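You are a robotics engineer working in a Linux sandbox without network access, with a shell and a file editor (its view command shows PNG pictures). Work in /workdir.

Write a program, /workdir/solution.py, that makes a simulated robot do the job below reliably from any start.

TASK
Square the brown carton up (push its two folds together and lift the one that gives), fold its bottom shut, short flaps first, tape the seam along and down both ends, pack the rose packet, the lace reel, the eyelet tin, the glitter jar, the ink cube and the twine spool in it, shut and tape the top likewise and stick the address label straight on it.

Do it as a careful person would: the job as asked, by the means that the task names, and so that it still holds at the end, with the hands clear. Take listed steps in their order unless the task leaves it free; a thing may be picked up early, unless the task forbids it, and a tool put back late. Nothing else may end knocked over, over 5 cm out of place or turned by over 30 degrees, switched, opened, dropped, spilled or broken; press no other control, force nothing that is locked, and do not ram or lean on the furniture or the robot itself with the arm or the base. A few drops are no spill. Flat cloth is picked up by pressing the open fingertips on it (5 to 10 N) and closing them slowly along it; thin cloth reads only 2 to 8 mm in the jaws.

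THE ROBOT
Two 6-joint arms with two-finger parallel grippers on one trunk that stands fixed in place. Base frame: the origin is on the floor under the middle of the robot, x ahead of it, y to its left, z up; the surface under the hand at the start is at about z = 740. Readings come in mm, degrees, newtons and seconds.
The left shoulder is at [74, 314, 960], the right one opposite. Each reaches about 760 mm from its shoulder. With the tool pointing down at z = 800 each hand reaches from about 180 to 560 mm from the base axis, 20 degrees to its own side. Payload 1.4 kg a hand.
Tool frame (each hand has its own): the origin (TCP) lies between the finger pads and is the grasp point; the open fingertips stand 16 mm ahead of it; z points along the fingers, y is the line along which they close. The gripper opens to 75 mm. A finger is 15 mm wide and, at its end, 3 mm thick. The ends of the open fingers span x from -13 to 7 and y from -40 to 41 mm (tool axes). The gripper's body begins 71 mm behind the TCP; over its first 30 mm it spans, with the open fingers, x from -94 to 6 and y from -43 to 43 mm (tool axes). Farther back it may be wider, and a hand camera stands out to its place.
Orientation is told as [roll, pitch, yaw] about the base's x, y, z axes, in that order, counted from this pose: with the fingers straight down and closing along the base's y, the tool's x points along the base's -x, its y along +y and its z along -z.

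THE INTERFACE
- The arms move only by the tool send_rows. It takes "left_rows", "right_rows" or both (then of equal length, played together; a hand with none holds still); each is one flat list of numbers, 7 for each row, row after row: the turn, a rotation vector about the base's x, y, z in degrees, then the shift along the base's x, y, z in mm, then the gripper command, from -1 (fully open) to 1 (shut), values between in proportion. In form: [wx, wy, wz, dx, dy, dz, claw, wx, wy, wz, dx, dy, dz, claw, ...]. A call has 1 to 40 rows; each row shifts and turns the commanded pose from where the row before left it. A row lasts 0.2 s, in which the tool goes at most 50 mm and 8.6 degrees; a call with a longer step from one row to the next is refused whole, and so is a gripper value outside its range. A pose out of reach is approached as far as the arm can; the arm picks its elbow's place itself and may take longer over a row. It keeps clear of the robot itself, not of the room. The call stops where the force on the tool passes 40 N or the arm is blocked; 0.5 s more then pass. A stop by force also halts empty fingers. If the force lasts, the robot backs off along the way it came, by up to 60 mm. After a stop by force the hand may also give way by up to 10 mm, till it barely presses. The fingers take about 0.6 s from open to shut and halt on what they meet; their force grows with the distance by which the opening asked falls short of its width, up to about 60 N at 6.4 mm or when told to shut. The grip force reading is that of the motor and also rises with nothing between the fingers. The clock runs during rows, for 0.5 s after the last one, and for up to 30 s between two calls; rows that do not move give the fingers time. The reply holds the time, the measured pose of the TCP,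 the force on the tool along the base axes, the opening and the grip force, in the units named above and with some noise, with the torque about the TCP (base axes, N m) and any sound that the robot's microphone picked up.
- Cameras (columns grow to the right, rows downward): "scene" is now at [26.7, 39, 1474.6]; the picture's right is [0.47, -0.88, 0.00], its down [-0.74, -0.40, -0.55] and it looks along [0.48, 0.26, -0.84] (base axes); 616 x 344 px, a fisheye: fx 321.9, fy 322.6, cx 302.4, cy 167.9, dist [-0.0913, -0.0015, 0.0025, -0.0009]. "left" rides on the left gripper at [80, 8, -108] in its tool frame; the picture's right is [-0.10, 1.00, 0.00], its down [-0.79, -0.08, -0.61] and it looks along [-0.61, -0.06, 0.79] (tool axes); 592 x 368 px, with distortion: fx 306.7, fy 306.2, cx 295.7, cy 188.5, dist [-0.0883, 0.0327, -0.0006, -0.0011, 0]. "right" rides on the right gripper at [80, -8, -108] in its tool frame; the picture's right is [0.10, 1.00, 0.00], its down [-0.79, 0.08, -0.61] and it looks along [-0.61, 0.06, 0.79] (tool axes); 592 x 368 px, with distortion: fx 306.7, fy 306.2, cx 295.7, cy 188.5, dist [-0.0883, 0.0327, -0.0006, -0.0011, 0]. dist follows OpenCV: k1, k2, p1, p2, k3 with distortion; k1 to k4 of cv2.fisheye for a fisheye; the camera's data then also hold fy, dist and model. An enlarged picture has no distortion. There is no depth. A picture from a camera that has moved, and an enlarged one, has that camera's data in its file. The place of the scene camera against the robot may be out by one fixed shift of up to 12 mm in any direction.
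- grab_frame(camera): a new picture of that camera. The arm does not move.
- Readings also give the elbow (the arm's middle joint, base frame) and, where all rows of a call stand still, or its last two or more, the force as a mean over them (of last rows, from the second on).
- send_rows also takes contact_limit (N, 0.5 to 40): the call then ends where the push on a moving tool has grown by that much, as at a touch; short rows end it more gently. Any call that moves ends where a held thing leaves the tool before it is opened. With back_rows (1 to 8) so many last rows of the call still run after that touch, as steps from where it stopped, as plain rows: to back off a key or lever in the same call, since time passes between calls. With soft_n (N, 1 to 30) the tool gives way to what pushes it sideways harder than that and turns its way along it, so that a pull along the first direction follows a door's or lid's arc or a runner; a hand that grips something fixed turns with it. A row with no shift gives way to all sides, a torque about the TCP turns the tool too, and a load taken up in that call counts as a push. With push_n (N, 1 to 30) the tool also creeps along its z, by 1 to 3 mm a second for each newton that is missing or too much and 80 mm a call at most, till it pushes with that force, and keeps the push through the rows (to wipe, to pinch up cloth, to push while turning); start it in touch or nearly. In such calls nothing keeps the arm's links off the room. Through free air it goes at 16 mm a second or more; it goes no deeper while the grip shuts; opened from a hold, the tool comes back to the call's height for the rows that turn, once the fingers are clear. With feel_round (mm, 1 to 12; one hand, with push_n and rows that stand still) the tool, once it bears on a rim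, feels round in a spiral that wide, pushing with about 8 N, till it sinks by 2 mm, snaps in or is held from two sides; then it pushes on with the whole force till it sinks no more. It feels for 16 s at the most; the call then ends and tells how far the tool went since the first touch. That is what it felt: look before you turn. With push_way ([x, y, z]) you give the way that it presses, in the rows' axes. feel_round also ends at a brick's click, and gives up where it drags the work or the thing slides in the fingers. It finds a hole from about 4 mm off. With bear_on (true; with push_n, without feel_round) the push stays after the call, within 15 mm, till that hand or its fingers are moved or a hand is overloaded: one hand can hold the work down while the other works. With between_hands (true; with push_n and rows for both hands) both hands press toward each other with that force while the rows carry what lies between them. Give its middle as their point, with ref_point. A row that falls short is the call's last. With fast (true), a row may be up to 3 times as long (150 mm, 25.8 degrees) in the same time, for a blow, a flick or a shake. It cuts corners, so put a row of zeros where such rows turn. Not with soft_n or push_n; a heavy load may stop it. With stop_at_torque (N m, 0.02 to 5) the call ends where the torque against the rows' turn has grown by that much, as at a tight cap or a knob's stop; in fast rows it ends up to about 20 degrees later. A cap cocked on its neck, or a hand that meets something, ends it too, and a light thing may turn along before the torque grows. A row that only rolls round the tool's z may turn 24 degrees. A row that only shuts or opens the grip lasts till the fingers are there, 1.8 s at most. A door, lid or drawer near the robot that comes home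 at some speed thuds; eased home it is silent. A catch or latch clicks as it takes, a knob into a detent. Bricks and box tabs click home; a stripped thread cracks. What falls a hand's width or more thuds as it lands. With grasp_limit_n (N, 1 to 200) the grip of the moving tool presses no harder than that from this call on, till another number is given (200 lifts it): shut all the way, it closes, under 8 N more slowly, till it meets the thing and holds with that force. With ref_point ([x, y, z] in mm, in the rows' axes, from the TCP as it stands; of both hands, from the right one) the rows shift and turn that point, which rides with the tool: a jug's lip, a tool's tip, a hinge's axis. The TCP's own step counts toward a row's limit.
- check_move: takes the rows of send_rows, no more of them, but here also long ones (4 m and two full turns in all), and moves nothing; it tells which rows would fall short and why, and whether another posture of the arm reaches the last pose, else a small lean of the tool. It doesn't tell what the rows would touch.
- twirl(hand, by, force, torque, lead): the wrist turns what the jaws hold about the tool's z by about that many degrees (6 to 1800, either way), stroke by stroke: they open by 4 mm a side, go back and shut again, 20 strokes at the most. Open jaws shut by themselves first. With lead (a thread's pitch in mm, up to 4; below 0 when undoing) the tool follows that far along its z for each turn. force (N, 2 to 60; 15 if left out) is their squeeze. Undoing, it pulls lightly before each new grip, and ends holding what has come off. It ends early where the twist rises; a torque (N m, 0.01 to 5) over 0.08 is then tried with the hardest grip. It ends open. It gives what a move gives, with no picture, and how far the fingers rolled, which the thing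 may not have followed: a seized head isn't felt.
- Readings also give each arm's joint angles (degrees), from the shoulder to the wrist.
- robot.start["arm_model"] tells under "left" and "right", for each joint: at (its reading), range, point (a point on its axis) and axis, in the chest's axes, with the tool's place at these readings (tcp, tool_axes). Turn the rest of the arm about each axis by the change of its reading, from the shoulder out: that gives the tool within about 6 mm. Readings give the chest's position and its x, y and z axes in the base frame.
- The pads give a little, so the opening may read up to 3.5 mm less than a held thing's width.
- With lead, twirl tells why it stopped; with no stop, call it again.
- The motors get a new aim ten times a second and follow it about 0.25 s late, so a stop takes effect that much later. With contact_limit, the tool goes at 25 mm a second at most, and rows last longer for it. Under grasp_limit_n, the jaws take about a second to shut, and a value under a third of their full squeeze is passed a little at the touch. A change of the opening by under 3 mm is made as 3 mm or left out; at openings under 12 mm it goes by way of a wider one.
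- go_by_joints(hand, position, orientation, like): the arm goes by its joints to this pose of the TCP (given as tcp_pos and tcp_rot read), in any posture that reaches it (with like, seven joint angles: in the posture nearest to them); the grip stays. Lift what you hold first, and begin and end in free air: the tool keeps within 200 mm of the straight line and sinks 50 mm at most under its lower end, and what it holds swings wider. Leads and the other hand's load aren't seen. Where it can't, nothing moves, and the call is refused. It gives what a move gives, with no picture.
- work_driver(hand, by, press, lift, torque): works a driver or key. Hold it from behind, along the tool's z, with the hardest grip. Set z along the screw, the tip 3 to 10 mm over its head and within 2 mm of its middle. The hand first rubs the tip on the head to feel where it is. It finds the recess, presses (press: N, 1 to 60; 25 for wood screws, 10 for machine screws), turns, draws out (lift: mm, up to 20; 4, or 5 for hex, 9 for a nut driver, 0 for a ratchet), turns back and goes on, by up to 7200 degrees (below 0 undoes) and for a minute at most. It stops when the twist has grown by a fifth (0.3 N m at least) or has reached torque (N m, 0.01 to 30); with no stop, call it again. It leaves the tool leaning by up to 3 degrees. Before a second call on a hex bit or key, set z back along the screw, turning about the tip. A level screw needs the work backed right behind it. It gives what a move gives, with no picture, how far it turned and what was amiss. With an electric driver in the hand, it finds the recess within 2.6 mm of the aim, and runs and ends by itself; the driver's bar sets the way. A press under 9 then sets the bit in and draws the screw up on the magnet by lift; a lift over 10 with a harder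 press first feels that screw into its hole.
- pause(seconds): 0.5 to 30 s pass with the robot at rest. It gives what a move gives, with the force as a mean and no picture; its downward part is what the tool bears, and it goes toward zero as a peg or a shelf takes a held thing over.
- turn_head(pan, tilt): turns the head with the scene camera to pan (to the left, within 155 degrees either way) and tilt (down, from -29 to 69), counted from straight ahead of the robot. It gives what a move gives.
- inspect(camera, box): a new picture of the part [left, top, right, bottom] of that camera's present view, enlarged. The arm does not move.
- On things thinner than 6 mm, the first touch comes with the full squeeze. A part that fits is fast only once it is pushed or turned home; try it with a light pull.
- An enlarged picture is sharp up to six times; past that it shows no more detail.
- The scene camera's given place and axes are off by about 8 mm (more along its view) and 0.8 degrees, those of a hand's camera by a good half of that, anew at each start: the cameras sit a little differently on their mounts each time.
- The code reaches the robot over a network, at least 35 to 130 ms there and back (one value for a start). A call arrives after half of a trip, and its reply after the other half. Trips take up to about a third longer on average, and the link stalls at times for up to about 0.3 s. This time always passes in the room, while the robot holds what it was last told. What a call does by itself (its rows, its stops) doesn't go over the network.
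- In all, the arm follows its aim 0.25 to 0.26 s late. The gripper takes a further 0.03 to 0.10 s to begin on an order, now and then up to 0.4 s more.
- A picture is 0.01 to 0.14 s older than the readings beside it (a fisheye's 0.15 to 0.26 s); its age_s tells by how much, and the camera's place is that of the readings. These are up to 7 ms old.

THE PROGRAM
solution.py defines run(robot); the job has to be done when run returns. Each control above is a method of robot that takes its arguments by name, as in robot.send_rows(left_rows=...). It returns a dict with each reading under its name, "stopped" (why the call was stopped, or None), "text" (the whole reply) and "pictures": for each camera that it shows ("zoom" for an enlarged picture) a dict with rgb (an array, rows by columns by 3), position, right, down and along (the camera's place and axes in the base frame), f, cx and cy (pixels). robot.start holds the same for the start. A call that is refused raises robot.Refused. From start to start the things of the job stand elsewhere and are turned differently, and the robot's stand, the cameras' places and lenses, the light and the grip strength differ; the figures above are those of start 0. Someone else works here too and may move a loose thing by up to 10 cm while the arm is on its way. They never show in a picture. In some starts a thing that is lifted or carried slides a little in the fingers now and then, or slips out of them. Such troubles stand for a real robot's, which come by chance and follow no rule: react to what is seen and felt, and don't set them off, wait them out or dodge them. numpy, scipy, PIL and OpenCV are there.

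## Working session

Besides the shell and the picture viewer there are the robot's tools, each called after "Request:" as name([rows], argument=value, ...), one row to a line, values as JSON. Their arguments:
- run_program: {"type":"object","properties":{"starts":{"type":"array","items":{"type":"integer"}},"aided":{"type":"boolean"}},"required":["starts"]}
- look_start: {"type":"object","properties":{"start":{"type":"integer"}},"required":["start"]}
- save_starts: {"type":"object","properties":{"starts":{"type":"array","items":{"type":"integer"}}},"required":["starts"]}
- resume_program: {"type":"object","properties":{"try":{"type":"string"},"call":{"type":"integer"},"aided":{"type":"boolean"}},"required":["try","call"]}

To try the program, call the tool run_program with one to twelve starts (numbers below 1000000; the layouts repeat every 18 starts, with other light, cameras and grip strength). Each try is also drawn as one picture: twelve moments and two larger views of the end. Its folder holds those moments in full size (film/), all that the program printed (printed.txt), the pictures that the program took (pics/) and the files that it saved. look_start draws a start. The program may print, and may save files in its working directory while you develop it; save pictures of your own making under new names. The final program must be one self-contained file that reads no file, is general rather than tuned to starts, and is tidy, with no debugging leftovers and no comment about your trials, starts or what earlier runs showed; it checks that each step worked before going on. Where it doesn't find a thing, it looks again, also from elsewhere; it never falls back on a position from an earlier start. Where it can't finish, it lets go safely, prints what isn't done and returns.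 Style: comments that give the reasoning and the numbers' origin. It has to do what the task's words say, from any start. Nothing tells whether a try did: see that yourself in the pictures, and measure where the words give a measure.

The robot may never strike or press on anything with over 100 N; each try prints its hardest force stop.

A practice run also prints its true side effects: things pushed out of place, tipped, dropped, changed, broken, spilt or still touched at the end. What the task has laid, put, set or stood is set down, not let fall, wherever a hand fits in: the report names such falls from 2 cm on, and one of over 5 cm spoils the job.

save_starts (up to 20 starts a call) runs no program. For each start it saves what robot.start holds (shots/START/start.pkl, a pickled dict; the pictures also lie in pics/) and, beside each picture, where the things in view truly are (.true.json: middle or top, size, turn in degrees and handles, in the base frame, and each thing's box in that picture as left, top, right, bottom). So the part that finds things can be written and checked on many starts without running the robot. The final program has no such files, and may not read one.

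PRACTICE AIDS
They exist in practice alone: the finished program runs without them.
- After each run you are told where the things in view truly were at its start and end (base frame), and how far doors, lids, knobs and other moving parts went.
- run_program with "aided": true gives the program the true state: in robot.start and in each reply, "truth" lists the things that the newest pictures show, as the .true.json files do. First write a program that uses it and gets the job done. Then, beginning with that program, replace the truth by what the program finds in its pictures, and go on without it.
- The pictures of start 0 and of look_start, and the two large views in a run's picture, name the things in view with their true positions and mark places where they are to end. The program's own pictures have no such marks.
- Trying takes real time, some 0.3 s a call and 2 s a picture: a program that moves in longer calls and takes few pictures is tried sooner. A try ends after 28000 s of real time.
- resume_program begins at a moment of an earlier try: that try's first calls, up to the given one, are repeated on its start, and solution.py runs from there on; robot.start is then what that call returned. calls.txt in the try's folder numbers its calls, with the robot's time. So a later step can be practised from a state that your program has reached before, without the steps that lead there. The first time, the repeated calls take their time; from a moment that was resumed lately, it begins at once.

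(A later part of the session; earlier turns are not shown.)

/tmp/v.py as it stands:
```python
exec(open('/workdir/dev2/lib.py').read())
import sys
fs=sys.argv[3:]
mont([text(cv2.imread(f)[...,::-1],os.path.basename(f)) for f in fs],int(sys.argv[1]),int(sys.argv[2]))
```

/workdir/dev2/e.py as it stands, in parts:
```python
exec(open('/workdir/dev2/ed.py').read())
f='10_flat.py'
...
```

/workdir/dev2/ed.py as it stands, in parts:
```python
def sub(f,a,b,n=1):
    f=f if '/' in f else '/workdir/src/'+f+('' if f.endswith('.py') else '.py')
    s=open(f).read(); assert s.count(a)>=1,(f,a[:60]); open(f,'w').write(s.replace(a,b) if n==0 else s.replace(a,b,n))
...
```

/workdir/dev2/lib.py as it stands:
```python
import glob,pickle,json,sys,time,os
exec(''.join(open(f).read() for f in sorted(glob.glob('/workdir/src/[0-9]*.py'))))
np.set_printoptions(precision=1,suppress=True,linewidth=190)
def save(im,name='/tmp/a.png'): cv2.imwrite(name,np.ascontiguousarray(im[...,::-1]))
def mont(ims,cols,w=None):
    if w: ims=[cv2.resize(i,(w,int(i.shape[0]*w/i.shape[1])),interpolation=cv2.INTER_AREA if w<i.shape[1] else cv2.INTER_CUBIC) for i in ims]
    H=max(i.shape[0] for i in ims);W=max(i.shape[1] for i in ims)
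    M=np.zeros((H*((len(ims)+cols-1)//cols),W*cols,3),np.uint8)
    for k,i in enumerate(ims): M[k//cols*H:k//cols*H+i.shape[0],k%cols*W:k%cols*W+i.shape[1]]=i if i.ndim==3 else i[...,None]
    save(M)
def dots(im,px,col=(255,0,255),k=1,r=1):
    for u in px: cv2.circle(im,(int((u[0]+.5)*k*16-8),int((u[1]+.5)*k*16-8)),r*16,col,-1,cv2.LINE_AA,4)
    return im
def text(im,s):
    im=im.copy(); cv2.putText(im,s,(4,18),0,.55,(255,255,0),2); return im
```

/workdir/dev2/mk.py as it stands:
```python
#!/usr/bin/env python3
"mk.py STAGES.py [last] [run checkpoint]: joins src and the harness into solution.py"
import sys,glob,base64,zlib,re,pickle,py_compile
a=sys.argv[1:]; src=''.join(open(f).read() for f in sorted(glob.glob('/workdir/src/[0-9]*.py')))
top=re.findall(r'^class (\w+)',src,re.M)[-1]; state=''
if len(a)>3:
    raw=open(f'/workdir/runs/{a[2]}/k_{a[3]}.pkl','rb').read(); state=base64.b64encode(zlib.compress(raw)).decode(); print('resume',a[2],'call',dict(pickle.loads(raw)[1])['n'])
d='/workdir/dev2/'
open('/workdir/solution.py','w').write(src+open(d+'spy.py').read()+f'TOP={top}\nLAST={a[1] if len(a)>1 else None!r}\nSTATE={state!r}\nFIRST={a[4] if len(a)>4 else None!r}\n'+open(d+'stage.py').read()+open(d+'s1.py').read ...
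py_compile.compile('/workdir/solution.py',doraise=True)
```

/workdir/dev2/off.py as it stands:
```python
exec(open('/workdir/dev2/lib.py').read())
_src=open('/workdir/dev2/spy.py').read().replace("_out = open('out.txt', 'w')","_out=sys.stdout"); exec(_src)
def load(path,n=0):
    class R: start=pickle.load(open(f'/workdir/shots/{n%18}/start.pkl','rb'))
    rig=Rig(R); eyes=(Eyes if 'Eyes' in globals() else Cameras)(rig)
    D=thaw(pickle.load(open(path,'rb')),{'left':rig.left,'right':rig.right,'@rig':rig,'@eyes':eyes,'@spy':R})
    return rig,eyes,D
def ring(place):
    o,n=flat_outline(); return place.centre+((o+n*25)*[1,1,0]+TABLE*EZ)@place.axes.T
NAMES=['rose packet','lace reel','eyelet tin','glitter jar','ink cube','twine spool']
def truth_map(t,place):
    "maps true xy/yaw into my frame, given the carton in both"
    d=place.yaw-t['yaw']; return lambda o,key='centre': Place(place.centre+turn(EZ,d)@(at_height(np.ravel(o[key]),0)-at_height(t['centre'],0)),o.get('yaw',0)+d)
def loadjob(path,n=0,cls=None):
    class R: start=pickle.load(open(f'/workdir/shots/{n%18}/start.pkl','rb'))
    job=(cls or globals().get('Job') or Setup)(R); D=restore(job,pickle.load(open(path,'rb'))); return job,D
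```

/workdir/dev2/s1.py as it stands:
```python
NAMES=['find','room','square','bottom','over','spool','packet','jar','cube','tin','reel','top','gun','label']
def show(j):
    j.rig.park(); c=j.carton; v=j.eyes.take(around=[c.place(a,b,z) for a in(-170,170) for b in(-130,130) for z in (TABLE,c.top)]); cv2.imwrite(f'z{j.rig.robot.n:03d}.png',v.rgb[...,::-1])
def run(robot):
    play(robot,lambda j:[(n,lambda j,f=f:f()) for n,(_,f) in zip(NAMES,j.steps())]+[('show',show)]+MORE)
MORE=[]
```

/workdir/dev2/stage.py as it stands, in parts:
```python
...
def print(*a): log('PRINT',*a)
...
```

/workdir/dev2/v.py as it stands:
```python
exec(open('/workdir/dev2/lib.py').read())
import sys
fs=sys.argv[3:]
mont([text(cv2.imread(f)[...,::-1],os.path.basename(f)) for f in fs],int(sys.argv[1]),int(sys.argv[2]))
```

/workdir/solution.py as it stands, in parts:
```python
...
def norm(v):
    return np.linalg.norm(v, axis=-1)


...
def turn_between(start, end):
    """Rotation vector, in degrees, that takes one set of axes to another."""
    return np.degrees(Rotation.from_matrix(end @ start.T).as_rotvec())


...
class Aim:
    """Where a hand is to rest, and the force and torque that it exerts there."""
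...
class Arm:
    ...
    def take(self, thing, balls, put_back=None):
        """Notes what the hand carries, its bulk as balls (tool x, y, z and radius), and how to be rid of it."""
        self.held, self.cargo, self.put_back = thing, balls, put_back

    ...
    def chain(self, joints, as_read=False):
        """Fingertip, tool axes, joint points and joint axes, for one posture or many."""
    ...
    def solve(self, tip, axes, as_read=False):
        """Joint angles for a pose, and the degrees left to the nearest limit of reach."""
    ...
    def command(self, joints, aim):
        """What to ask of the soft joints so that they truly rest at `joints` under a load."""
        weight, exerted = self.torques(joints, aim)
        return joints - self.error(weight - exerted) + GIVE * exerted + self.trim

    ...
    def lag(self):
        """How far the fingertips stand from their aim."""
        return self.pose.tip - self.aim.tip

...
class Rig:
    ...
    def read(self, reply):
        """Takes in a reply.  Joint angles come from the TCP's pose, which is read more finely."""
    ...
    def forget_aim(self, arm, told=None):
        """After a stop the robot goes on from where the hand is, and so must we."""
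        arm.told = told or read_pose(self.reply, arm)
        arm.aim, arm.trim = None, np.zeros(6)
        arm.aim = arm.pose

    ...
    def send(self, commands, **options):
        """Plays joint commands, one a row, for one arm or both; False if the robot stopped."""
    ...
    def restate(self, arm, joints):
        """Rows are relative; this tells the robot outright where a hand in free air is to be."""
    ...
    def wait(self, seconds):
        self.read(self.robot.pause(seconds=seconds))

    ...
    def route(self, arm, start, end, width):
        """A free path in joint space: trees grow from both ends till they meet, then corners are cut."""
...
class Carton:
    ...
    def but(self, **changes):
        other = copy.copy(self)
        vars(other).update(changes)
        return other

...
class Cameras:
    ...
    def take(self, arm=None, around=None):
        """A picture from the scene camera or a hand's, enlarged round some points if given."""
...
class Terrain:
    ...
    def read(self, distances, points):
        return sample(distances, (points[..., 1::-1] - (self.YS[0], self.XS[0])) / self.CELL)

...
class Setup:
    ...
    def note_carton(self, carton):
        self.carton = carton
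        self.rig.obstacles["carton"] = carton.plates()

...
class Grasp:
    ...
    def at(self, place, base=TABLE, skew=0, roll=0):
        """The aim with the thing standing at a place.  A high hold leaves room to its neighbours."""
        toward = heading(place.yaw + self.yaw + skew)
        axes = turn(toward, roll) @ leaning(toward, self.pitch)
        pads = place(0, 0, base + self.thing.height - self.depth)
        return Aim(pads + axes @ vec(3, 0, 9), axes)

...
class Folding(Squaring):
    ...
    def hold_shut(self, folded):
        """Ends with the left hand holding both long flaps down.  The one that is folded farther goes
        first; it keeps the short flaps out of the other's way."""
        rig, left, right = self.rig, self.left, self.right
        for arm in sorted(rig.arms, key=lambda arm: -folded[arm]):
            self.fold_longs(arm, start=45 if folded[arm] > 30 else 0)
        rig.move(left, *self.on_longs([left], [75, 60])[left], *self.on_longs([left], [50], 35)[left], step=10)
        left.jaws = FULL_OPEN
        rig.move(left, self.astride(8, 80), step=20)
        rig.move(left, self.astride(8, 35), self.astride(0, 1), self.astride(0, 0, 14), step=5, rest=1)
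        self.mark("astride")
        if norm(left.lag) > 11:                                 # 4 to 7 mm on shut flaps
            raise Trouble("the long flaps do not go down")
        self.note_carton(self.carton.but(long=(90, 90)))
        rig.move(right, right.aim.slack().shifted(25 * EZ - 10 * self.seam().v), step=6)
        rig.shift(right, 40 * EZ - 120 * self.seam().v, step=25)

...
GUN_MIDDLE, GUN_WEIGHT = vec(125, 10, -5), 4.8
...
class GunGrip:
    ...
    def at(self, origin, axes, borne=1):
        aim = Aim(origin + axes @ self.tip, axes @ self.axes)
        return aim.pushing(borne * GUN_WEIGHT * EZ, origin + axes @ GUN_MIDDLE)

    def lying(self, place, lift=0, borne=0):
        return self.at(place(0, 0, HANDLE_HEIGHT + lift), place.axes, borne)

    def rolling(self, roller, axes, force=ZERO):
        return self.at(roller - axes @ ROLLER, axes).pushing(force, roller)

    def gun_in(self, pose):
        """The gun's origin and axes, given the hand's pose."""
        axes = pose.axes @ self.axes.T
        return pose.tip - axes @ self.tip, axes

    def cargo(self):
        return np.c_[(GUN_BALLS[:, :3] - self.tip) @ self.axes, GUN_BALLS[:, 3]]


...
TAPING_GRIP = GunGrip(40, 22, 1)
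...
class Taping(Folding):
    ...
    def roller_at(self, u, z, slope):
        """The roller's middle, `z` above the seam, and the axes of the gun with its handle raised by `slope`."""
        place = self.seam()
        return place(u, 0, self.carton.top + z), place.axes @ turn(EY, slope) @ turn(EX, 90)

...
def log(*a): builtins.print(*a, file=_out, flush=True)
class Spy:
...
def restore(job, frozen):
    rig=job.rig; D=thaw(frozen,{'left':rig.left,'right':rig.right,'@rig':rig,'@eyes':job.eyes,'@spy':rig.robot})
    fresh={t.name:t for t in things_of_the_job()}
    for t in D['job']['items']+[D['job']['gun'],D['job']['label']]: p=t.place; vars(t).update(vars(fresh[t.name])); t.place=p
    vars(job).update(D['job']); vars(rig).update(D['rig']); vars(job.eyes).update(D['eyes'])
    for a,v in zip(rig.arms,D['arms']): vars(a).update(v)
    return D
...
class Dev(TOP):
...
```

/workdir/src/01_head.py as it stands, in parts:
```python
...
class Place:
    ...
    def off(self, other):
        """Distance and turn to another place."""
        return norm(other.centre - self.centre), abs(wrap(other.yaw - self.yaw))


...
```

View /tmp/a.png

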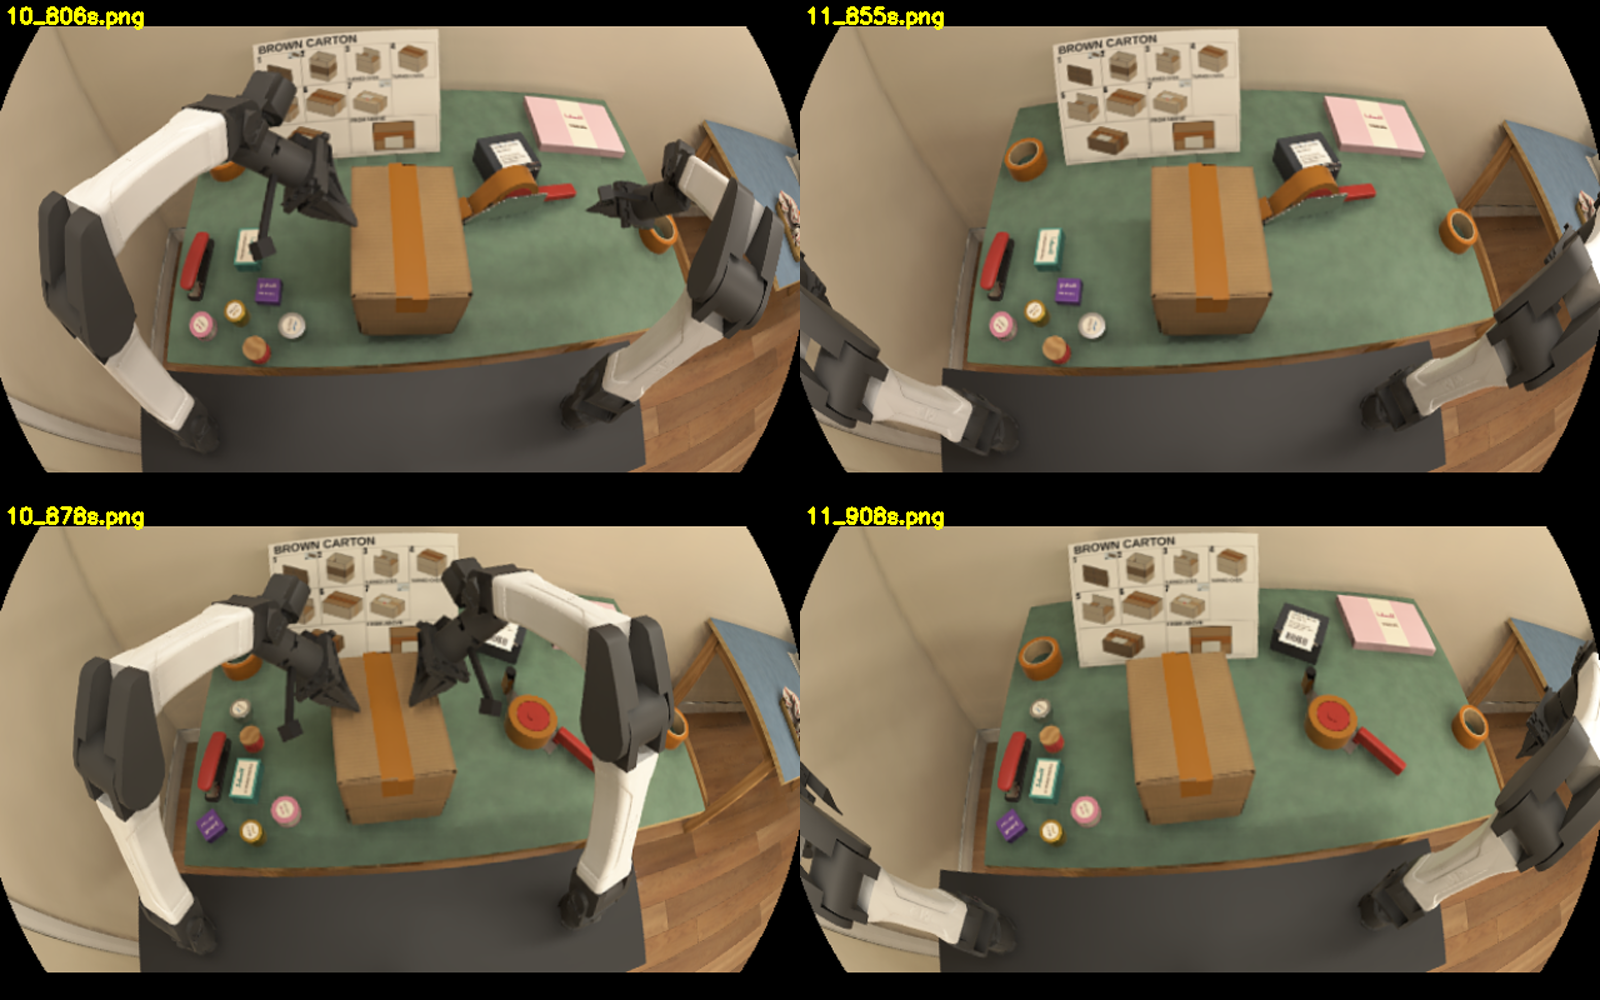

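```bash
cd /workdir; dev2/lg 096_start21 230 | tail -32; cd runs/096_start21; ls m6*  p5* p6* | tr '\n' ' '
```

```text
 ok bring 582 t1128
  see 583 [343.1 -26.4] -89.6 corner 92.3 [-0.5  1.5] [-1.1  0.4]  score 1.00 off 0 0
  @ shorts 589 t1160 [265.0, -34.0, 792.0] 89.0 90 ltf=160.7 rtf=156.1 lw=87.7 rw=87.7 rbf=89.9 lbf=89.9 bbf=90.2 | l [ 3.6 -4.2  1. ] F[-1. -2.  1.] w0.0 | r [ 1.3 -0.8 -1.9] F[-0.  2.  2.] w0.0
 ok fold_shorts 591 t1165
  see 594 [343.2 -26.4] -89.6 corner 92.2 [92.  91.9] [-0.5  0.4]  score 1.00 off 0 0
  see 607 [404.8  26.9] -1.5 corner 92.0 [92.  91.8] [-0.1  0.4]  score 0.95 off 2 2
 ok bring 608 t1205
  see 610 [404.6  26.8] -1.6 corner 92.0 [92.  91.8] [-0.1  0.4]  score 0.66 off 0 0
  @ longs 615 t1225 [413.0, -68.0, 792.0] 177.0 90 ftf=90.4 btf=90.4 ltf=97.8 rtf=95 fbf=90.1 bbf=90.1 | l [ 4.4  5.6 -0.4] F[ 2.  7. 16.] w0.0 | r [-1.  -7.5 -2. ] F[-2. -6. 15.] w0.0
  see 621 [404.5  26.5] -1.6 corner 92.0 [92.  91.7] [50.6 50.8]  score 0.74 off 0 0
  @ longs 625 t1251 [413.0, -68.0, 792.0] 177.0 90 btf=90.4 ltf=97.8 rtf=95 ftf=51.5 bbf=90.1 lbf=89.8 | l [ 3.1 -0.1  0.2] F[2. 1. 9.] w0.0
  @ longs 628 t1260 [413.0, -68.0, 792.0] 177.0 90 ftf=90.4 btf=90.4 ltf=97.8 rtf=95 fbf=90.1 bbf=90 | l [ 3.2 -0.   0.2] F[1. 1. 9.] w0.0 | r [ 0.  -3.5 -1.6] F[-3. -3. 11.] w0.0
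  @ astride 632 t1270 [413.0, -68.0, 792.0] 177.0 90 ftf=90.5 rtf=95 rw=87.7 btf=90.4 ltf=97.8 rbf=89.8 fbf=90 | l [ 7.3 -8.3  4.4] F[ 1. -1. 13.] w75.0 | r [-0.1 -3.4 -1.5] F[-3. -2. 10.] w0.0
PRINT At 1270 s: the long flaps do not go down.
 line 2247, in tape_shut  line 2092, in hold_shut
  @ trouble 633 t1270 [413.0, -68.0, 792.0] 177.0 90 ftf=90.5 rtf=95 rw=87.7 btf=90.4 ltf=97.8 rbf=89.8 fbf=90 | l [ 7.3 -8.3  4.4] F[ 1. -1. 13.] w75.0 | r [-0.1 -3.4 -1.5] F[-3. -2. 10.] w0.0
  see 640 [408.6  22.8] -1.3 corner 92.0 [92.  91.7] [52.6 53. ]  score 0.74 off 6 0
  @ longs 644 t1306 [417.0, -72.0, 792.0] 177.0 90 btf=90.4 ltf=97.8 rtf=95 ftf=53.5 bbf=90 lbf=89.7 | l [ 3.9 -0.6  0.2] F[ 0.  1. 11.] w0.0
  @ longs 647 t1315 [417.0, -72.0, 792.0] 177.0 90 ftf=90.4 btf=90.4 ltf=97.8 rtf=95 fbf=90 bbf=90 | l [ 3.9 -0.8  0.2] F[-2.  1.  8.] w0.0 | r [-1.4 -4.  -1.6] F[-3. -3. 12.] w0.0
  @ astride 651 t1325 [417.0, -72.0, 792.0] 177.0 90 ftf=90.5 rtf=95 rw=87.7 btf=90.4 ltf=97.8 rbf=89.7 fbf=90 | l [ 7.2 -8.3  4. ] F[-0.  2. 17.] w75.0 | r [-1.4 -4.  -1.6] F[-1. -2. 10.] w0.0
PRINT At 1325 s: the long flaps do not go down.
 line 2247, in tape_shut  line 2092, in hold_shut
  @ trouble 652 t1325 [417.0, -72.0, 792.0] 177.0 90 ftf=90.5 rtf=95 rw=87.7 btf=90.4 ltf=97.8 rbf=89.7 fbf=90 | l [ 7.2 -8.3  4. ] F[-0.  2. 17.] w75.0 | r [-1.4 -4.  -1.6] F[-1. -2. 10.] w0.0
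  File "solution.py", line 2655, in shut_and_tape
  File "solution.py", line 2773, in attempt
  File "solution.py", line 1285, in attempt
  File "solution.py", line 2247, in tape_shut
  File "solution.py", line 2092, in hold_shut
<run_path>.Trouble: the long flaps do not go down
  @ fail 658 t1346 [422.0, -75.0, 792.0] 178.0 90
== fail call 658 t1346
real 1831
m608_seen.png m611_seen.png m615_longs.png m622_seen.png m625_longs.png m628_longs.png m632_astride.png m633_trouble.png m641_seen.png m644_longs.png m647_longs.png m651_astride.png m652_trouble.png m658_fail.png p525.pkl p525.png p551.pkl p551.png p577.pkl p577.png ls: cannot access 'p6*': No such file or directory
```

```bash
cd /workdir; grep -H "@ astride" runs/09*/out.txt runs/08[5-9]*/out.txt | sed -E 's/runs\/([0-9]+_start[0-9]+)\/out.txt: +@ astride [0-9]+ t[0-9]+ \[[^]]*, ([0-9]+)\.0\]/\1 \2/; s/ (rw|lw|[lr][bt]f)=[0-9.]+//g; s/\| r .*//' | cut -c1-120
```

```text
092_start58 876 -2.0 90 fbf=90.4 bbf=90.4 | l [ 2.9 -6.5  1.8] F[-0.  0. 10.] w75.0 
092_start58 876 3.0 90 fbf=90.4 bbf=83.3 | l [ 12.7 -16.4  12.8] F[ 1. -2.  4.] w74.6 
094_start47 876 -1.0 90 fbf=90.4 bbf=89.9 | l [ 2.  -4.1  2.9] F[ 1. -3.  9.] w74.5 
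094_start47 792 177.0 90 ftf=90.4 btf=88.8 fbf=90 | l [2.2 2.  5. ] F[ 2. -3.  4.] w74.9 
094_start58 876 -2.0 90 fbf=90.4 bbf=90.3 | l [ 3.3 -3.3  2.9] F[ 1. -2.  9.] w75.0 
094_start58 876 0.0 90 fbf=90.4 bbf=90.4 | l [0.9 0.9 2.3] F[ 1.  3. 12.] w75.0 
095_start18 876 1.0 90 fbf=90.4 bbf=90.4 | l [ 5.2 -0.7  3. ] F[-2.  0. 10.] w74.9 
095_start18 876 4.0 90 fbf=90.4 bbf=90.4 | l [4.2 0.9 2.7] F[-1.  2. 16.] w74.9 
095_start19 876 0.0 90 fbf=90.4 bbf=90.2 | l [ 3.6 -2.3  2.4] F[-1.  1. 10.] w75.0 
095_start19 792 178.0 90 ftf=90.4 btf=90.4 fbf=90.1 | l [ 5.3 -0.1  2.8] F[-1.  2. 15.] w75.0 
095_start23 876 -1.0 90 fbf=90.4 bbf=90.2 | l [ 4.1 -5.5  2.1] F[-2.  2. 12.] w74.9 
095_start23 792 177.0 90 ftf=90.4 btf=90.4 fbf=90.1 | l [ 8.4 -6.4  2.5] F[-1.  0. 16.] w74.9 
095_start58 876 -2.0 90 fbf=90.4 bbf=90.4 | l [ 3.5 -2.2  2.4] F[ 0. -0.  8.] w75.0 
095_start58 792 177.0 90 ftf=90.5 btf=89.5 fbf=90 | l [ 1.7 -2.4  3.6] F[ 3. -2.  9.] w75.0 
096_start18 876 1.0 90 fbf=90.4 bbf=90.4 | l [ 6.1 -3.   2.4] F[ 0. -1. 10.] w74.9 
096_start18 792 179.0 90 ftf=90.4 btf=90.4 fbf=90 | l [ 5.  -1.4  2.8] F[-1. -0. 14.] w74.6 
096_start20 876 0.0 90 fbf=90.4 bbf=90.4 | l [ 2.9 -3.4  2.3] F[-0.  1. 14.] w74.9 
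096_start20 792 178.0 90 ftf=90.4 btf=90.4 fbf=90.1 | l [ 4.9 -5.1  2. ] F[-5.  5. 22.] w75.1 
096_start21 876 -1.0 90 fbf=90.4 bbf=90.4 | l [ 4.  -3.3  3.8] F[ 0.  1. 10.] w75.0 
096_start21 792 177.0 90 ftf=90.5 btf=90.4 fbf=90 | l [ 7.3 -8.3  4.4] F[ 1. -1. 13.] w75.0 
096_start21 792 177.0 90 ftf=90.5 btf=90.4 fbf=90 | l [ 7.2 -8.3  4. ] F[-0.  2. 17.] w75.0 
096_start24 876 1.0 90 fbf=90.4 bbf=90.4 | l [ 2.8 -2.8  1.6] F[ 1.  1. 17.] w74.9 
096_start24 792 178.0 90 ftf=90.4 btf=90.4 fbf=90 | l [ 6.8 -3.1  2.1] F[-0. -1. 11.] w74.9 
096_start24 792 178.0 90 ftf=90.4 btf=90.4 fbf=90 | l [ 3.2 -0.2  1.7] F[-2.  2. 18.] w74.9 
096_start25 876 0.0 90 fbf=90.4 bbf=90.3 | l [ 5.4 -2.3  3.2] F[ 2. -1. 11.] w74.6 
096_start25 792 178.0 90 ftf=90.4 btf=90.1 fbf=90 | l [ 6.6 -1.   3.3] F[-1.  2. 11.] w74.5 
096_start27 876 -1.0 90 fbf=90.4 bbf=90.4 | l [ 3.3 -0.1  1.8] F[-1.  2. 16.] w75.0 
096_start28 876 4.0 90 fbf=90.4 bbf=90.4 | l [ 1.8 -0.2  2.2] F[-1.  1. 12.] w74.9 
096_start28 876 4.0 90 fbf=90.4 bbf=90.4 | l [0.1 0.2 2. ] F[-1.  3. 13.] w75.0 
096_start30 876 -1.0 90 fbf=90.4 bbf=90.4 | l [ 3.3 -3.4  3.9] F[ 0. -1. 13.] w74.5 
096_start30 792 177.0 90 ftf=90.5 btf=90.4 fbf=90 | l [ 4.9 -0.3  3.9] F[-3.  4. 20.] w74.5 
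096_start31 876 2.0 90 fbf=90.4 bbf=90.4 | l [ 3.5 -0.3  2.2] F[ 2. -4. 12.] w74.8 
096_start31 792 -180.0 90 ftf=90.4 btf=90.4 fbf=90 | l [4.5 1.3 2.4] F[-1.  2. 12.] w74.4 
096_start33 876 -1.0 90 fbf=90.4 bbf=90.4 | l [ 3.6 -2.9  2.5] F[ 0. -3. 12.] w74.7 
096_start33 792 177.0 90 ftf=90.4 btf=90 fbf=90 | l [ 3.2 -4.6  3.5] F[ 2. -3.  6.] w74.9 
096_start34 876 1.0 90 fbf=90.4 bbf=90.2 | l [ 1.2 -3.7  3. ] F[-0.  2. 10.] w74.6 
096_start34 792 180.0 90 ftf=90.4 btf=90.2 fbf=90 | l [-0.  -6.1  2.9] F[-0.  1. 10.] w74.6 
096_start58 876 -2.0 90 fbf=90.4 bbf=90.4 | l [ 3.4 -5.1  2.9] F[ 3. -2. 11.] w74.8 
096_start58 792 176.0 90 ftf=90.4 btf=90.4 fbf=90 | l [ 7.2 -6.3  2.3] F[-4.  2. 17.] w75.0 
087_start3 792 179.0 90 ftf=-11.4 fbf=90 btf=62.5 bbf=90 | l [  2.3 -14.9   6.5] F[ 2. -2.  7.] w74.4 
087_start3 793 -168.0 90 ftf=-11.1 fbf=89.9 btf=57.9 | l [  1.7 -12.4   7.5] F[ 2. -2.  6.] w74.4 
088_start14 876 -1.0 90 fbf=90.4 bbf=90.1 | l [ 3.6 -4.4  4.4] F[-1.  1. 11.] w75.0 
088_start14 792 178.0 90 ftf=90.4 btf=90.4 fbf=90 | l [4.3 3.6 4.6] F[-5.  3. 21.] w74.7 
088_start5 876 -1.0 90 fbf=90.4 bbf=90.4 ftf=2.1 | l [ 4.  -4.2  3.3] F[-1.  0. 13.] w74.5 
089_start26 876 -1.0 90 fbf=90.4 bbf=90.4 | l [ 3.5 -1.8  3. ] F[-2.  0. 15.] w74.7 
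089_start26 792 176.0 90 ftf=90.5 btf=90.6 fbf=90 | l [ 7.3 -1.7  0.5] F[-3.  3. 22.] w74.7 
```

```bash
cd /workdir/dev2; cat ed.py; cat > /tmp/e1.py <<'E'
exec(open('/workdir/dev2/ed.py').read())
sub('11_fold','''        if norm(left.lag) > 11:                                 # 4 to 7 mm on shut flaps
''','''        if left.lag[2] > 6 and norm(left.lag) > 13:             # on shut flaps it rests at most 5 mm high
''')
E
python3 /tmp/e1.py
cat > x1.py <<'E'
import zlib
def run(robot):
    spy=Spy(robot); job=Dev(spy); clock=robot.start['clock']
    restore(job,pickle.loads(zlib.decompress(base64.b64decode(STATES[27 if clock<802 else 28]))))
    rig,arm,grip=job.rig,job.right,TAPING_GRIP
    rig.read(robot.start); job.note_carton(job.carton.but(long=(90,90),short=(92,92))); rig.obstacles['tape gun']=[]
    for a in rig.arms: rig.forget_aim(a); a.jaws=0
    arm.take(job.gun,grip.cargo()); arm.aim=grip.rolling(*job.roller_at(-165,40,62)); arm.aim=grip.at(*grip.gun_in(arm.pose))
    def state(w):
        r=rig.reply; log(w,'t%.1f'%r['clock'],'w',arm.width,'grasp',r['right_grasp_force'],'F',r['right_wrist_force'],'T',r['right_wrist_torque'],r['stopped'],*rig.sounds[-1:])
    state('start'); rig.restate(arm,arm.command(arm.joints,arm.aim)); state('restated')
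    end=grip.lying(job.gun_rest,60,1); qe=arm.solve(end.tip,end.axes)[0]
    corners=rig.route(arm,arm.joints,qe,22); P=[]
    for a,b in zip(corners,corners[1:]):
        tips,axes=arm.chain(np.linspace(a,b,9))[:2]
        swing=max(norm(turn_between(axes[i],axes[i+1])) for i in range(8))
        count=1+int(8*max(norm(np.diff(tips,axis=0)).max()/38,swing/7)); P+=list(np.linspace(a,b,count+1)[1:])
    def aim_of(q): return grip.at(*grip.gun_in(Aim(*arm.chain(q)[:2])))
    for i in range(0,len(P),PIECE):
        qs=P[i:i+PIECE]; arm.aim=aim_of(qs[-1]); ok=rig.send({arm:[arm.command(q,aim_of(q)) for q in qs]}); state(f'row {i+len(qs)}')
        for cam in ('scene','right'): cv2.imwrite(f'{cam}{i+len(qs):02d}.png',spy.grab_frame(camera=cam)['pictures'][cam]['rgb'][...,::-1])
        t=spy.now.get('red tape gun'); O,G=grip.gun_in(arm.pose); log('   model',O.round(),(O+G@GUN_MIDDLE).round(),'| true',*((t['centre'],t['handles'],t['yaw'],t['tilt']) if t else ()))
        if not ok: break
    rig.wait(2); state('end')
E
cat > mkx.py <<'E'
import sys,os,base64,zlib
os.system('./mk.py '+sys.argv[1])
S={n:base64.b64encode(zlib.compress(open(f'/workdir/runs/096_start{n}/k_fail.pkl','rb').read())).decode() for n in (27,28)}
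open('/workdir/solution.py','a').write(f'STATES={S!r}\n'+'\n'.join(sys.argv[2:])+'\n')
E
python3 mkx.py x1.py PIECE=4; tail -c 100 ../solution.py; grep -n "40[0-4] " ../runs/096_start28/calls.txt
```

```text
def sub(f,a,b,n=1):
    f=f if '/' in f else '/workdir/src/'+f+('' if f.endswith('.py') else '.py')
    s=open(f).read(); assert s.count(a)>=1,(f,a[:60]); open(f,'w').write(s.replace(a,b) if n==0 else s.replace(a,b,n))
def cut(f,a,z,b):
    "replace from a up to (not including) z"
    f=f if '/' in f else '/workdir/src/'+f+('' if f.endswith('.py') else '.py')
    s=open(f).read(); i=s.index(a); j=s.index(z,i+1) if z else len(s); open(f,'w').write(s[:i]+b+s[j:])
mX+l79TPq6i5iq6GmrFbbcEi/KYe/OzwpkzZe280cswvc7qzGvPlpKeOHoUrmnZ3l986u72a7M/N/P/h/ZRN3Dg=='}
PIECE=4
400:400 802.5 s send_rows
401:401 803.9 s send_rows
402:402 804.0 s grab_frame
403:403 812.0 s send_rows
404:404 812.1 s grab_frame
```

Request:
resume_program(try="096_start28", call=402, aided=true)

```text
start 28: the program ran to its end; ended at 820 s after 26 calls; force stops 0; side effects: none; picture: runs/097_start28/film.png
truly, at the start (base frame, mm): brown carton middle [432.0, -135.0, 742.0], turned -111.0 degrees; rose packet middle [452.0, 77.0, 757.0], turned -31.0 degrees; brown carton inside top [391.0, -119.0, 828.0], turned -111.0 degrees; lace reel middle [282.0, 84.0, 753.0], turned 2.0 degrees; eyelet tin middle [553.0, 292.0, 753.0], turned 52.0 degrees; glitter jar middle [267.0, 237.0, 759.0], turned -160.0 degrees; ink cube middle [574.0, 18.0, 752.0], turned 120.0 degrees; twine spool middle [547.0, 154.0, 759.0], turned -22.0 degrees; address label middle [695.0, -306.0, 815.0], turned -117.0 degrees; second stapler arm middle [416.0, 335.0, 781.0], turned to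 -0.0 degrees (shut 0.0, open 9.0); brown carton front bottom flap middle [345.0, -102.0, 742.0], turned to 0.0 degrees (shut 90.0, open 0.0); brown carton left bottom flap middle [361.0, -70.0, 749.0], turned to 0.0 degrees (shut 90.0, open 0.0); brown carton back bottom flap middle [284.0, -260.0, 752.0], turned to 0.0 degrees (shut 90.0, open 0.0); brown carton left wall middle [445.0, -103.0, 749.0], turned to 2.0 degrees (shut 90.0, open 0.0); brown carton back wall middle [371.0, -294.0, 752.0], turned to 178.0 degrees (shut 90.0, open 0.0); stapler middle [415.0, 335.0, 756.0], turned -5.0 degrees
truly, at the end (base frame, mm): brown carton middle [411.0, -106.0, 876.0], turned 4.0 degrees; rose packet middle [378.0, 259.0, 757.0], turned -7.0 degrees; brown carton inside top [404.0, -20.0, 921.0], turned 4.0 degrees; lace reel middle [312.0, 175.0, 753.0], turned 19.0 degrees; eyelet tin middle [553.0, 292.0, 753.0], turned 52.0 degrees; glitter jar middle [267.0, 237.0, 759.0], turned -160.0 degrees; ink cube middle [285.0, 333.0, 752.0], turned 129.0 degrees; twine spool middle [473.0, 256.0, 759.0], turned -12.0 degrees; address label middle [695.0, -306.0, 815.0], turned -117.0 degrees; brown carton back bottom flap middle [407.0, 24.0, 927.0], turned to 90.5 degrees (shut 90.0, open 0.0); red tape gun middle [456.0, -365.0, 769.0], turned 46.0 degrees; brown carton left bottom flap middle [329.0, -27.0, 918.0], turned to 97.5 degrees (shut 90.0, open 0.0); brown carton front bottom flap middle [408.0, -63.0, 927.0], turned to 90.4 degrees (shut 90.0, open 0.0); brown carton left wall middle [286.0, -28.0, 876.0], turned to 87.8 degrees (shut 90.0, open 0.0); brown carton left top flap middle [287.0, -28.0, 787.0], turned to 1.2 degrees (shut 90.0, open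 0.0); brown carton front top flap middle [411.0, -106.0, 783.0], turned to -0.4 degrees (shut 90.0, open 0.0)
truly, parts that move: second stapler arm turns from 0 (shut) to 9 (open) degrees: -0 at the start, -0 to -0 on the way, -0 at the end; brown carton front bottom flap turns from 90 (shut) to 0 (open) degrees: 0 at the start, -0.1 to 90.4 on the way, 90.4 at the end; brown carton left bottom flap turns from 90 (shut) to 0 (open) degrees: 0 at the start, -0.1 to 160.1 on the way, 97.5 at the end; brown carton back bottom flap turns from 90 (shut) to 0 (open) degrees: 0 at the start, -13.2 to 90.5 on the way, 90.5 at the end; brown carton left wall turns from 90 (shut) to 0 (open) degrees: 2 at the start, 2 to 135 on the way, 87.8 at the end; brown carton back wall turns from 90 (shut) to 0 (open) degrees: 178 at the start, 45 to 178 on the way, 92.2 at the end; brown carton front top flap turns from 90 (shut) to 0 (open) degrees: 0 at the start, -0.4 to 1.3 on the way, -0.4 at the end; brown carton left top flap turns from 90 (shut) to 0 (open) degrees: 0 at the start, 0 to 2 on the way, 1.2 at the end
```

```bash
cd /workdir; cut -c1-220 runs/097_start28/out.txt; cd runs/097_start28; python3 ../../dev2/v.py 4 400 right*.png scene1[26].png scene2*.png
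```

```text
start t804.0 w 21.8 grasp 56.5 F [-0.1, 0.0, -5.9] T [0.02, 0.17, 0.02] None heard: snap
restated t804.7 w 21.8 grasp 56.2 F [1.4, 0.7, -1.0] T [0.06, 0.23, 0.0] None heard: snap
row 4 t806.5 w 21.8 grasp 55.9 F [-0.8, 0.5, -1.5] T [0.01, 0.11, 0.01] None heard: snap
   model [ 215.  -56. 1187.] [ 245.  -67. 1066.] | true [252.0, -65.0, 1101.0] [[223.0, -53.0, 1190.0]] -31.0 87
row 8 t808.0 w 21.8 grasp 55.7 F [-1.4, -2.2, -8.9] T [0.15, -0.1, 0.01] None heard: snap
   model [ 278.  -85. 1187.] [ 273.  -90. 1062.] | true [290.0, -91.0, 1097.0] [[290.0, -79.0, 1191.0]] -172.0 84
row 12 t809.5 w 21.8 grasp 56.3 F [-2.1, -2.1, -8.1] T [0.04, -0.16, 0.02] None heard: snap
   model [ 337. -129. 1179.] [ 305. -111. 1059.] | true [327.0, -116.0, 1090.0] [[350.0, -119.0, 1182.0]] 152.0 80
row 16 t811.0 w 21.8 grasp 55.8 F [-4.3, 0.3, -8.6] T [-0.08, -0.23, -0.05] None heard: snap
   model [ 391. -194. 1159.] [ 348. -145. 1052.] | true [371.0, -154.0, 1079.0] [[408.0, -180.0, 1162.0]] 134.0 72
row 20 t812.5 w 21.8 grasp 56.2 F [-0.5, 0.7, -1.7] T [-0.26, -0.13, -0.08] None heard: snap
   model [ 426. -274. 1140.] [ 391. -192. 1052.] | true [412.0, -204.0, 1073.0] [[449.0, -258.0, 1142.0]] 116.0 64
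row 24 t814.1 w 21.8 grasp 56.1 F [1.1, 0.2, -2.3] T [-0.28, -0.11, -0.02] None heard: snap
   model [ 442. -355. 1092.] [ 425. -249. 1027.] | true [443.0, -262.0, 1042.0] [[469.0, -338.0, 1093.0]] 101.0 52
row 28 t815.5 w 21.8 grasp 56.2 F [-1.3, 0.5, -3.7] T [-0.39, -0.09, 0.01] None heard: snap
   model [ 420. -411.  974.] [ 419. -291.  936.] | true [436.0, -304.0, 948.0] [[452.0, -394.0, 975.0]] 91.0 31
   ! stopped 23 stopped in row 4 (right hand): the held thing left the tool; the commanded pose is now the measured 
row 32 t817.0 w 0.0 grasp 42.4 F [2.0, -0.8, 1.4] T [0.0, 0.03, 0.02] stopped in row 4 (right hand): the held thing left the tool; the commanded pose is now the measured one heard: snap
   model [ 364. -429.  877.] [ 393. -307.  870.] | true [456.0, -365.0, 769.0] [[403.0, -444.0, 769.0]] 46.0 0
end t819.7 w 0.0 grasp 42.5 F [0.0, -0.1, 0.2] T [-0.01, 0.0, 0.0] None heard: snap
```

View /tmp/a.png

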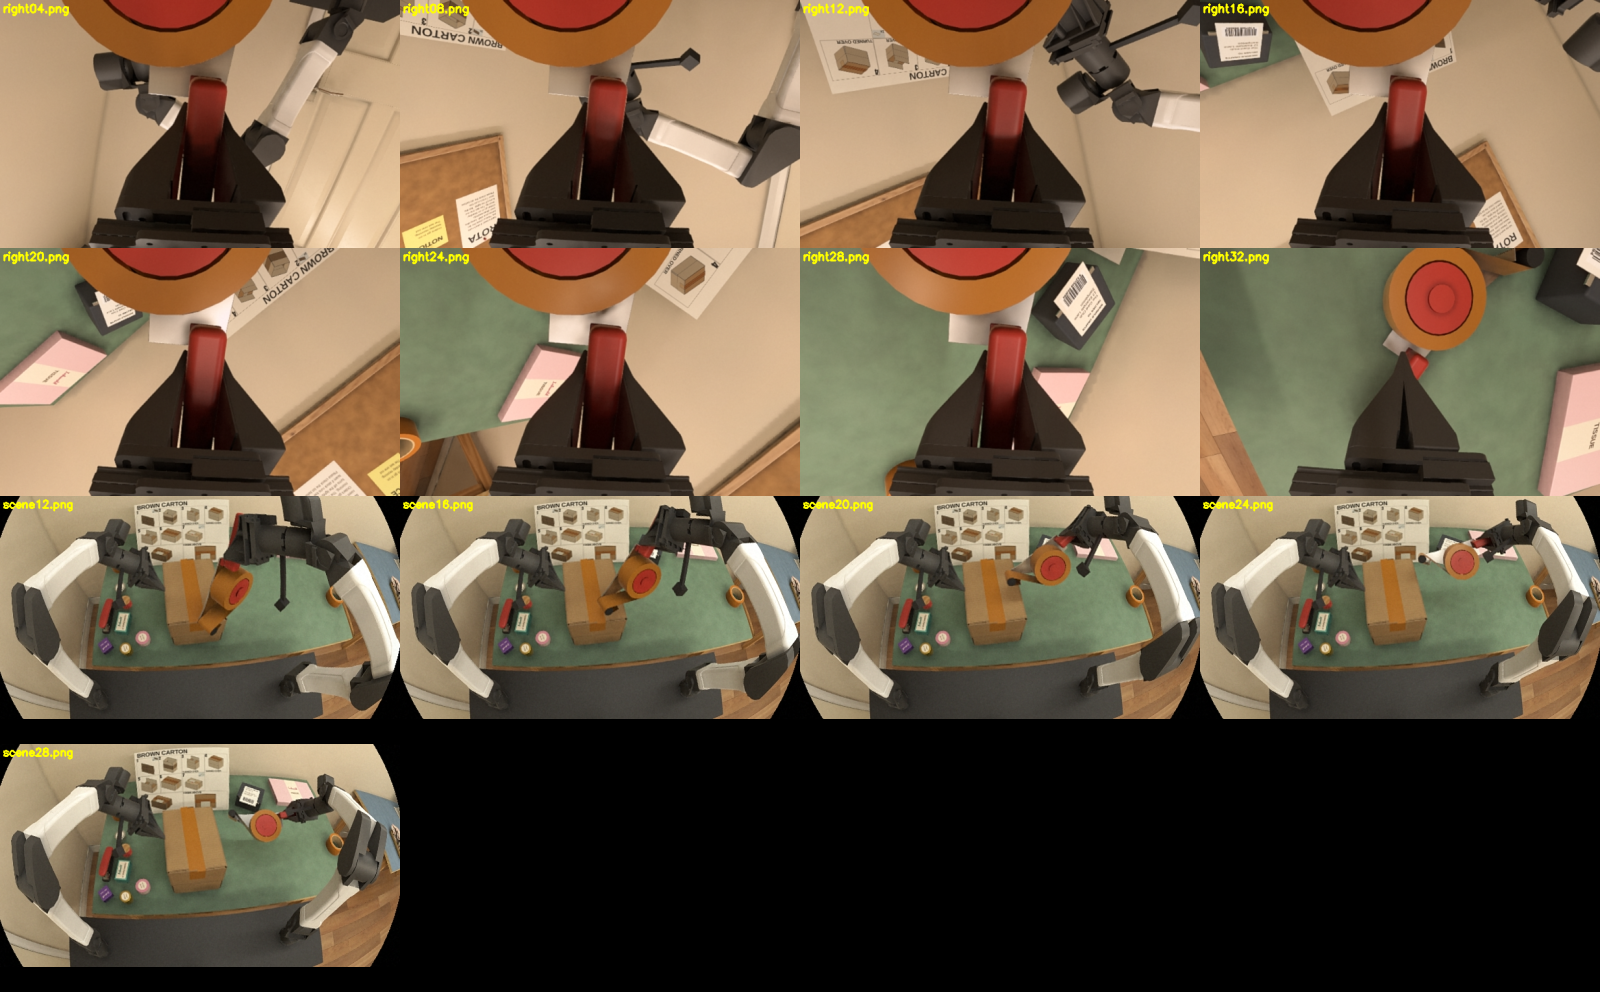

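```bash
cd /workdir/dev2; sed -i 's/    for i in range(0,len(P),PIECE):/    for i in [0,*range(26,len(P))]:/; s/qs=P\[i:i+PIECE\]/qs=P[i:i+(1 if i else 26)]/' x1.py; python3 mkx.py x1.py PIECE=1
```

```text
(no output)
```

Request:
resume_program(try="096_start28", call=402, aided=true)

```text
start 28: the program ran to its end; ended at 821 s after 29 calls; force stops 0; side effects: order gun is still touched; picture: runs/098_start28/film.png
truly, at the start (base frame, mm): brown carton middle [432.0, -135.0, 742.0], turned -111.0 degrees; rose packet middle [452.0, 77.0, 757.0], turned -31.0 degrees; brown carton inside top [391.0, -119.0, 828.0], turned -111.0 degrees; lace reel middle [282.0, 84.0, 753.0], turned 2.0 degrees; eyelet tin middle [553.0, 292.0, 753.0], turned 52.0 degrees; glitter jar middle [267.0, 237.0, 759.0], turned -160.0 degrees; ink cube middle [574.0, 18.0, 752.0], turned 120.0 degrees; twine spool middle [547.0, 154.0, 759.0], turned -22.0 degrees; address label middle [695.0, -306.0, 815.0], turned -117.0 degrees; second stapler arm middle [416.0, 335.0, 781.0], turned to -0.0 degrees (shut 0.0, open 9.0); brown carton front bottom flap middle [345.0, -102.0, 742.0], turned to 0.0 degrees (shut 90.0, open 0.0); brown carton left bottom flap middle [361.0, -70.0, 749.0], turned to 0.0 degrees (shut 90.0, open 0.0); brown carton back bottom flap middle [284.0, -260.0, 752.0], turned to 0.0 degrees (shut 90.0, open 0.0); brown carton left wall middle [445.0, -103.0, 749.0], turned to 2.0 degrees (shut 90.0, open 0.0); brown carton back wall middle [371.0, -294.0, 752.0], turned to 178.0 degrees (shut 90.0, open 0.0); stapler middle [415.0, 335.0, 756.0], turned -5.0 degrees
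truly, at the end (base frame, mm): rose packet middle [378.0, 259.0, 757.0], turned -7.0 degrees; brown carton inside top [404.0, -20.0, 921.0], turned 4.0 degrees; lace reel middle [312.0, 175.0, 753.0], turned 19.0 degrees; eyelet tin middle [553.0, 292.0, 753.0], turned 52.0 degrees; glitter jar middle [267.0, 237.0, 759.0], turned -160.0 degrees; ink cube middle [285.0, 333.0, 752.0], turned 129.0 degrees; twine spool middle [473.0, 256.0, 759.0], turned -12.0 degrees; address label middle [695.0, -306.0, 815.0], turned -117.0 degrees; red tape gun middle [379.0, -331.0, 830.0], turned 69.0 degrees; brown carton back bottom flap middle [407.0, 24.0, 927.0], turned to 90.5 degrees (shut 90.0, open 0.0); brown carton back wall middle [404.0, 67.0, 876.0], turned to 92.2 degrees (shut 90.0, open 0.0); brown carton left bottom flap middle [329.0, -27.0, 918.0], turned to 97.5 degrees (shut 90.0, open 0.0); brown carton front bottom flap middle [408.0, -63.0, 927.0], turned to 90.4 degrees (shut 90.0, open 0.0); brown carton left wall middle [286.0, -28.0, 876.0], turned to 87.8 degrees (shut 90.0, open 0.0); brown carton back top flap middle [404.0, 66.0, 783.0], turned to 1.4 degrees (shut 90.0, open 0.0); brown carton left top flap middle [287.0, -28.0, 787.0], turned to 1.2 degrees (shut 90.0, open 0.0)
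truly, parts that move: second stapler arm turns from 0 (shut) to 9 (open) degrees: -0 at the start, -0 to -0 on the way, -0 at the end; brown carton front bottom flap turns from 90 (shut) to 0 (open) degrees: 0 at the start, 0 to 90.4 on the way, 90.4 at the end; brown carton left bottom flap turns from 90 (shut) to 0 (open) degrees: 0 at the start, 0 to 97.5 on the way, 97.5 at the end; brown carton back bottom flap turns from 90 (shut) to 0 (open) degrees: 0 at the start, 0 to 90.5 on the way, 90.5 at the end; brown carton left wall turns from 90 (shut) to 0 (open) degrees: 2 at the start, 2 to 87.8 on the way, 87.8 at the end; brown carton back wall turns from 90 (shut) to 0 (open) degrees: 178 at the start, 92.2 to 178 on the way, 92.2 at the end; brown carton back top flap turns from 90 (shut) to 0 (open) degrees: 1.4 at the start, 1.4 to 1.4 on the way, 1.4 at the end; brown carton left top flap turns from 90 (shut) to 0 (open) degrees: 1.2 at the start, 1.2 to 1.2 on the way, 1.2 at the end
```

```bash
cd /workdir; cut -c1-200 runs/098_start28/out.txt
```

```text
start t804.0 w 21.8 grasp 56.5 F [-0.1, 0.0, -5.9] T [0.02, 0.17, 0.02] None heard: snap
restated t804.7 w 21.8 grasp 56.2 F [1.4, 0.7, -1.0] T [0.06, 0.23, 0.0] None heard: snap
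row 26 t811.1 w 21.8 grasp 55.9 F [2.5, -0.4, -0.6] T [-0.39, -0.05, -0.03] None heard: snap
   model [ 435. -385. 1031.] [ 425. -270.  980.] | true [443.0, -282.0, 991.0] [[464.0, -365.0, 1032.0]] 95.0 43
row 27 t812.0 w 21.8 grasp 55.7 F [-3.8, 2.4, -5.5] T [-0.38, -0.14, -0.1] None heard: snap
   model [ 430. -398. 1003.] [ 423. -281.  959.] | true [441.0, -292.0, 969.0] [[460.0, -378.0, 1005.0]] 93.0 37
row 28 t812.9 w 21.8 grasp 56.3 F [0.2, -1.4, -1.7] T [-0.35, -0.06, 0.02] None heard: snap
   model [ 420. -410.  974.] [ 418. -290.  936.] | true [435.0, -301.0, 946.0] [[451.0, -390.0, 976.0]] 90.0 32
row 29 t813.8 w 21.8 grasp 55.8 F [-3.0, 1.7, -6.4] T [-0.3, -0.16, 0.01] None heard: snap
   model [ 408. -419.  947.] [ 413. -298.  915.] | true [429.0, -309.0, 924.0] [[441.0, -400.0, 949.0]] 87.0 27
row 30 t814.7 w 21.8 grasp 56.2 F [2.5, -0.7, -3.5] T [-0.42, -0.08, -0.08] None heard: snap
   model [ 393. -429.  920.] [ 405. -306.  895.] | true [421.0, -317.0, 902.0] [[427.0, -410.0, 922.0]] 84.0 22
row 31 t815.6 w 21.8 grasp 56.1 F [2.2, -0.4, -2.6] T [-0.3, -0.04, 0.0] None heard: snap
   model [ 379. -433.  894.] [ 398. -310.  874.] | true [412.0, -321.0, 882.0] [[413.0, -415.0, 896.0]] 80.0 17
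row 32 t816.4 w 21.8 grasp 56.2 F [1.4, -1.1, -3.1] T [-0.36, 0.02, 0.01] None heard: snap
   model [ 360. -438.  871.] [ 386. -316.  857.] | true [400.0, -327.0, 863.0] [[395.0, -421.0, 873.0]] 77.0 11
row 33 t817.3 w 21.8 grasp 55.9 F [-1.7, 2.7, -0.8] T [-0.4, 0.06, -0.02] None heard: snap
   model [ 342. -440.  850.] [ 377. -319.  840.] | true [390.0, -330.0, 846.0] [[378.0, -424.0, 852.0]] 73.0 6
row 34 t818.2 w 21.8 grasp 55.8 F [-2.1, 2.0, -2.4] T [-0.39, 0.04, 0.02] None heard: snap
   model [ 325. -439.  829.] [ 367. -321.  823.] | true [379.0, -331.0, 830.0] [[361.0, -425.0, 831.0]] 69.0 1
end t820.9 w 21.8 grasp 55.9 F [-0.2, 0.0, -3.3] T [-0.38, 0.04, 0.01] None heard: snap
```

```bash
cd /workdir; ls runs/096_start27/pics | tail -24 | grep png | tr '\n' ' '; python3 dev2/v.py 3 530 runs/096_start27/pics/43[2-9]_zoom.png runs/096_start27/pics/440_zoom.png; python3 - <<'E'
import pickle
exec(open('/workdir/dev2/off.py').read())
j,D=loadjob('/workdir/runs/096_start27/k_fail.pkl',27)
for k in ('red tape gun','address label'): print(D['truth'][k])
E
```

```text
424_scene.png 432_zoom.png 433_zoom.png 434_zoom.png 435_zoom.png 436_zoom.png 437_zoom.png 438_zoom.png 439_zoom.png 440_zoom.png 441_scene.png 443_scene.png {'name': 'red tape gun', 'centre': [540.0, -324.0, 786.0], 'size': [307.0, 125.0, 58.0], 'yaw': 101.0, 'tilt': 90, 'foot_top_z': [706.0, 865.0], 'handles': [[557.0, -414.0, 758.0]]}
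{'name': 'address label', 'centre': [612.0, -310.0, 832.0], 'size': [76.0, 114.0, 0.0], 'yaw': -77.0, 'tilt': 0, 'foot_top_z': [815.0, 849.0]}
```

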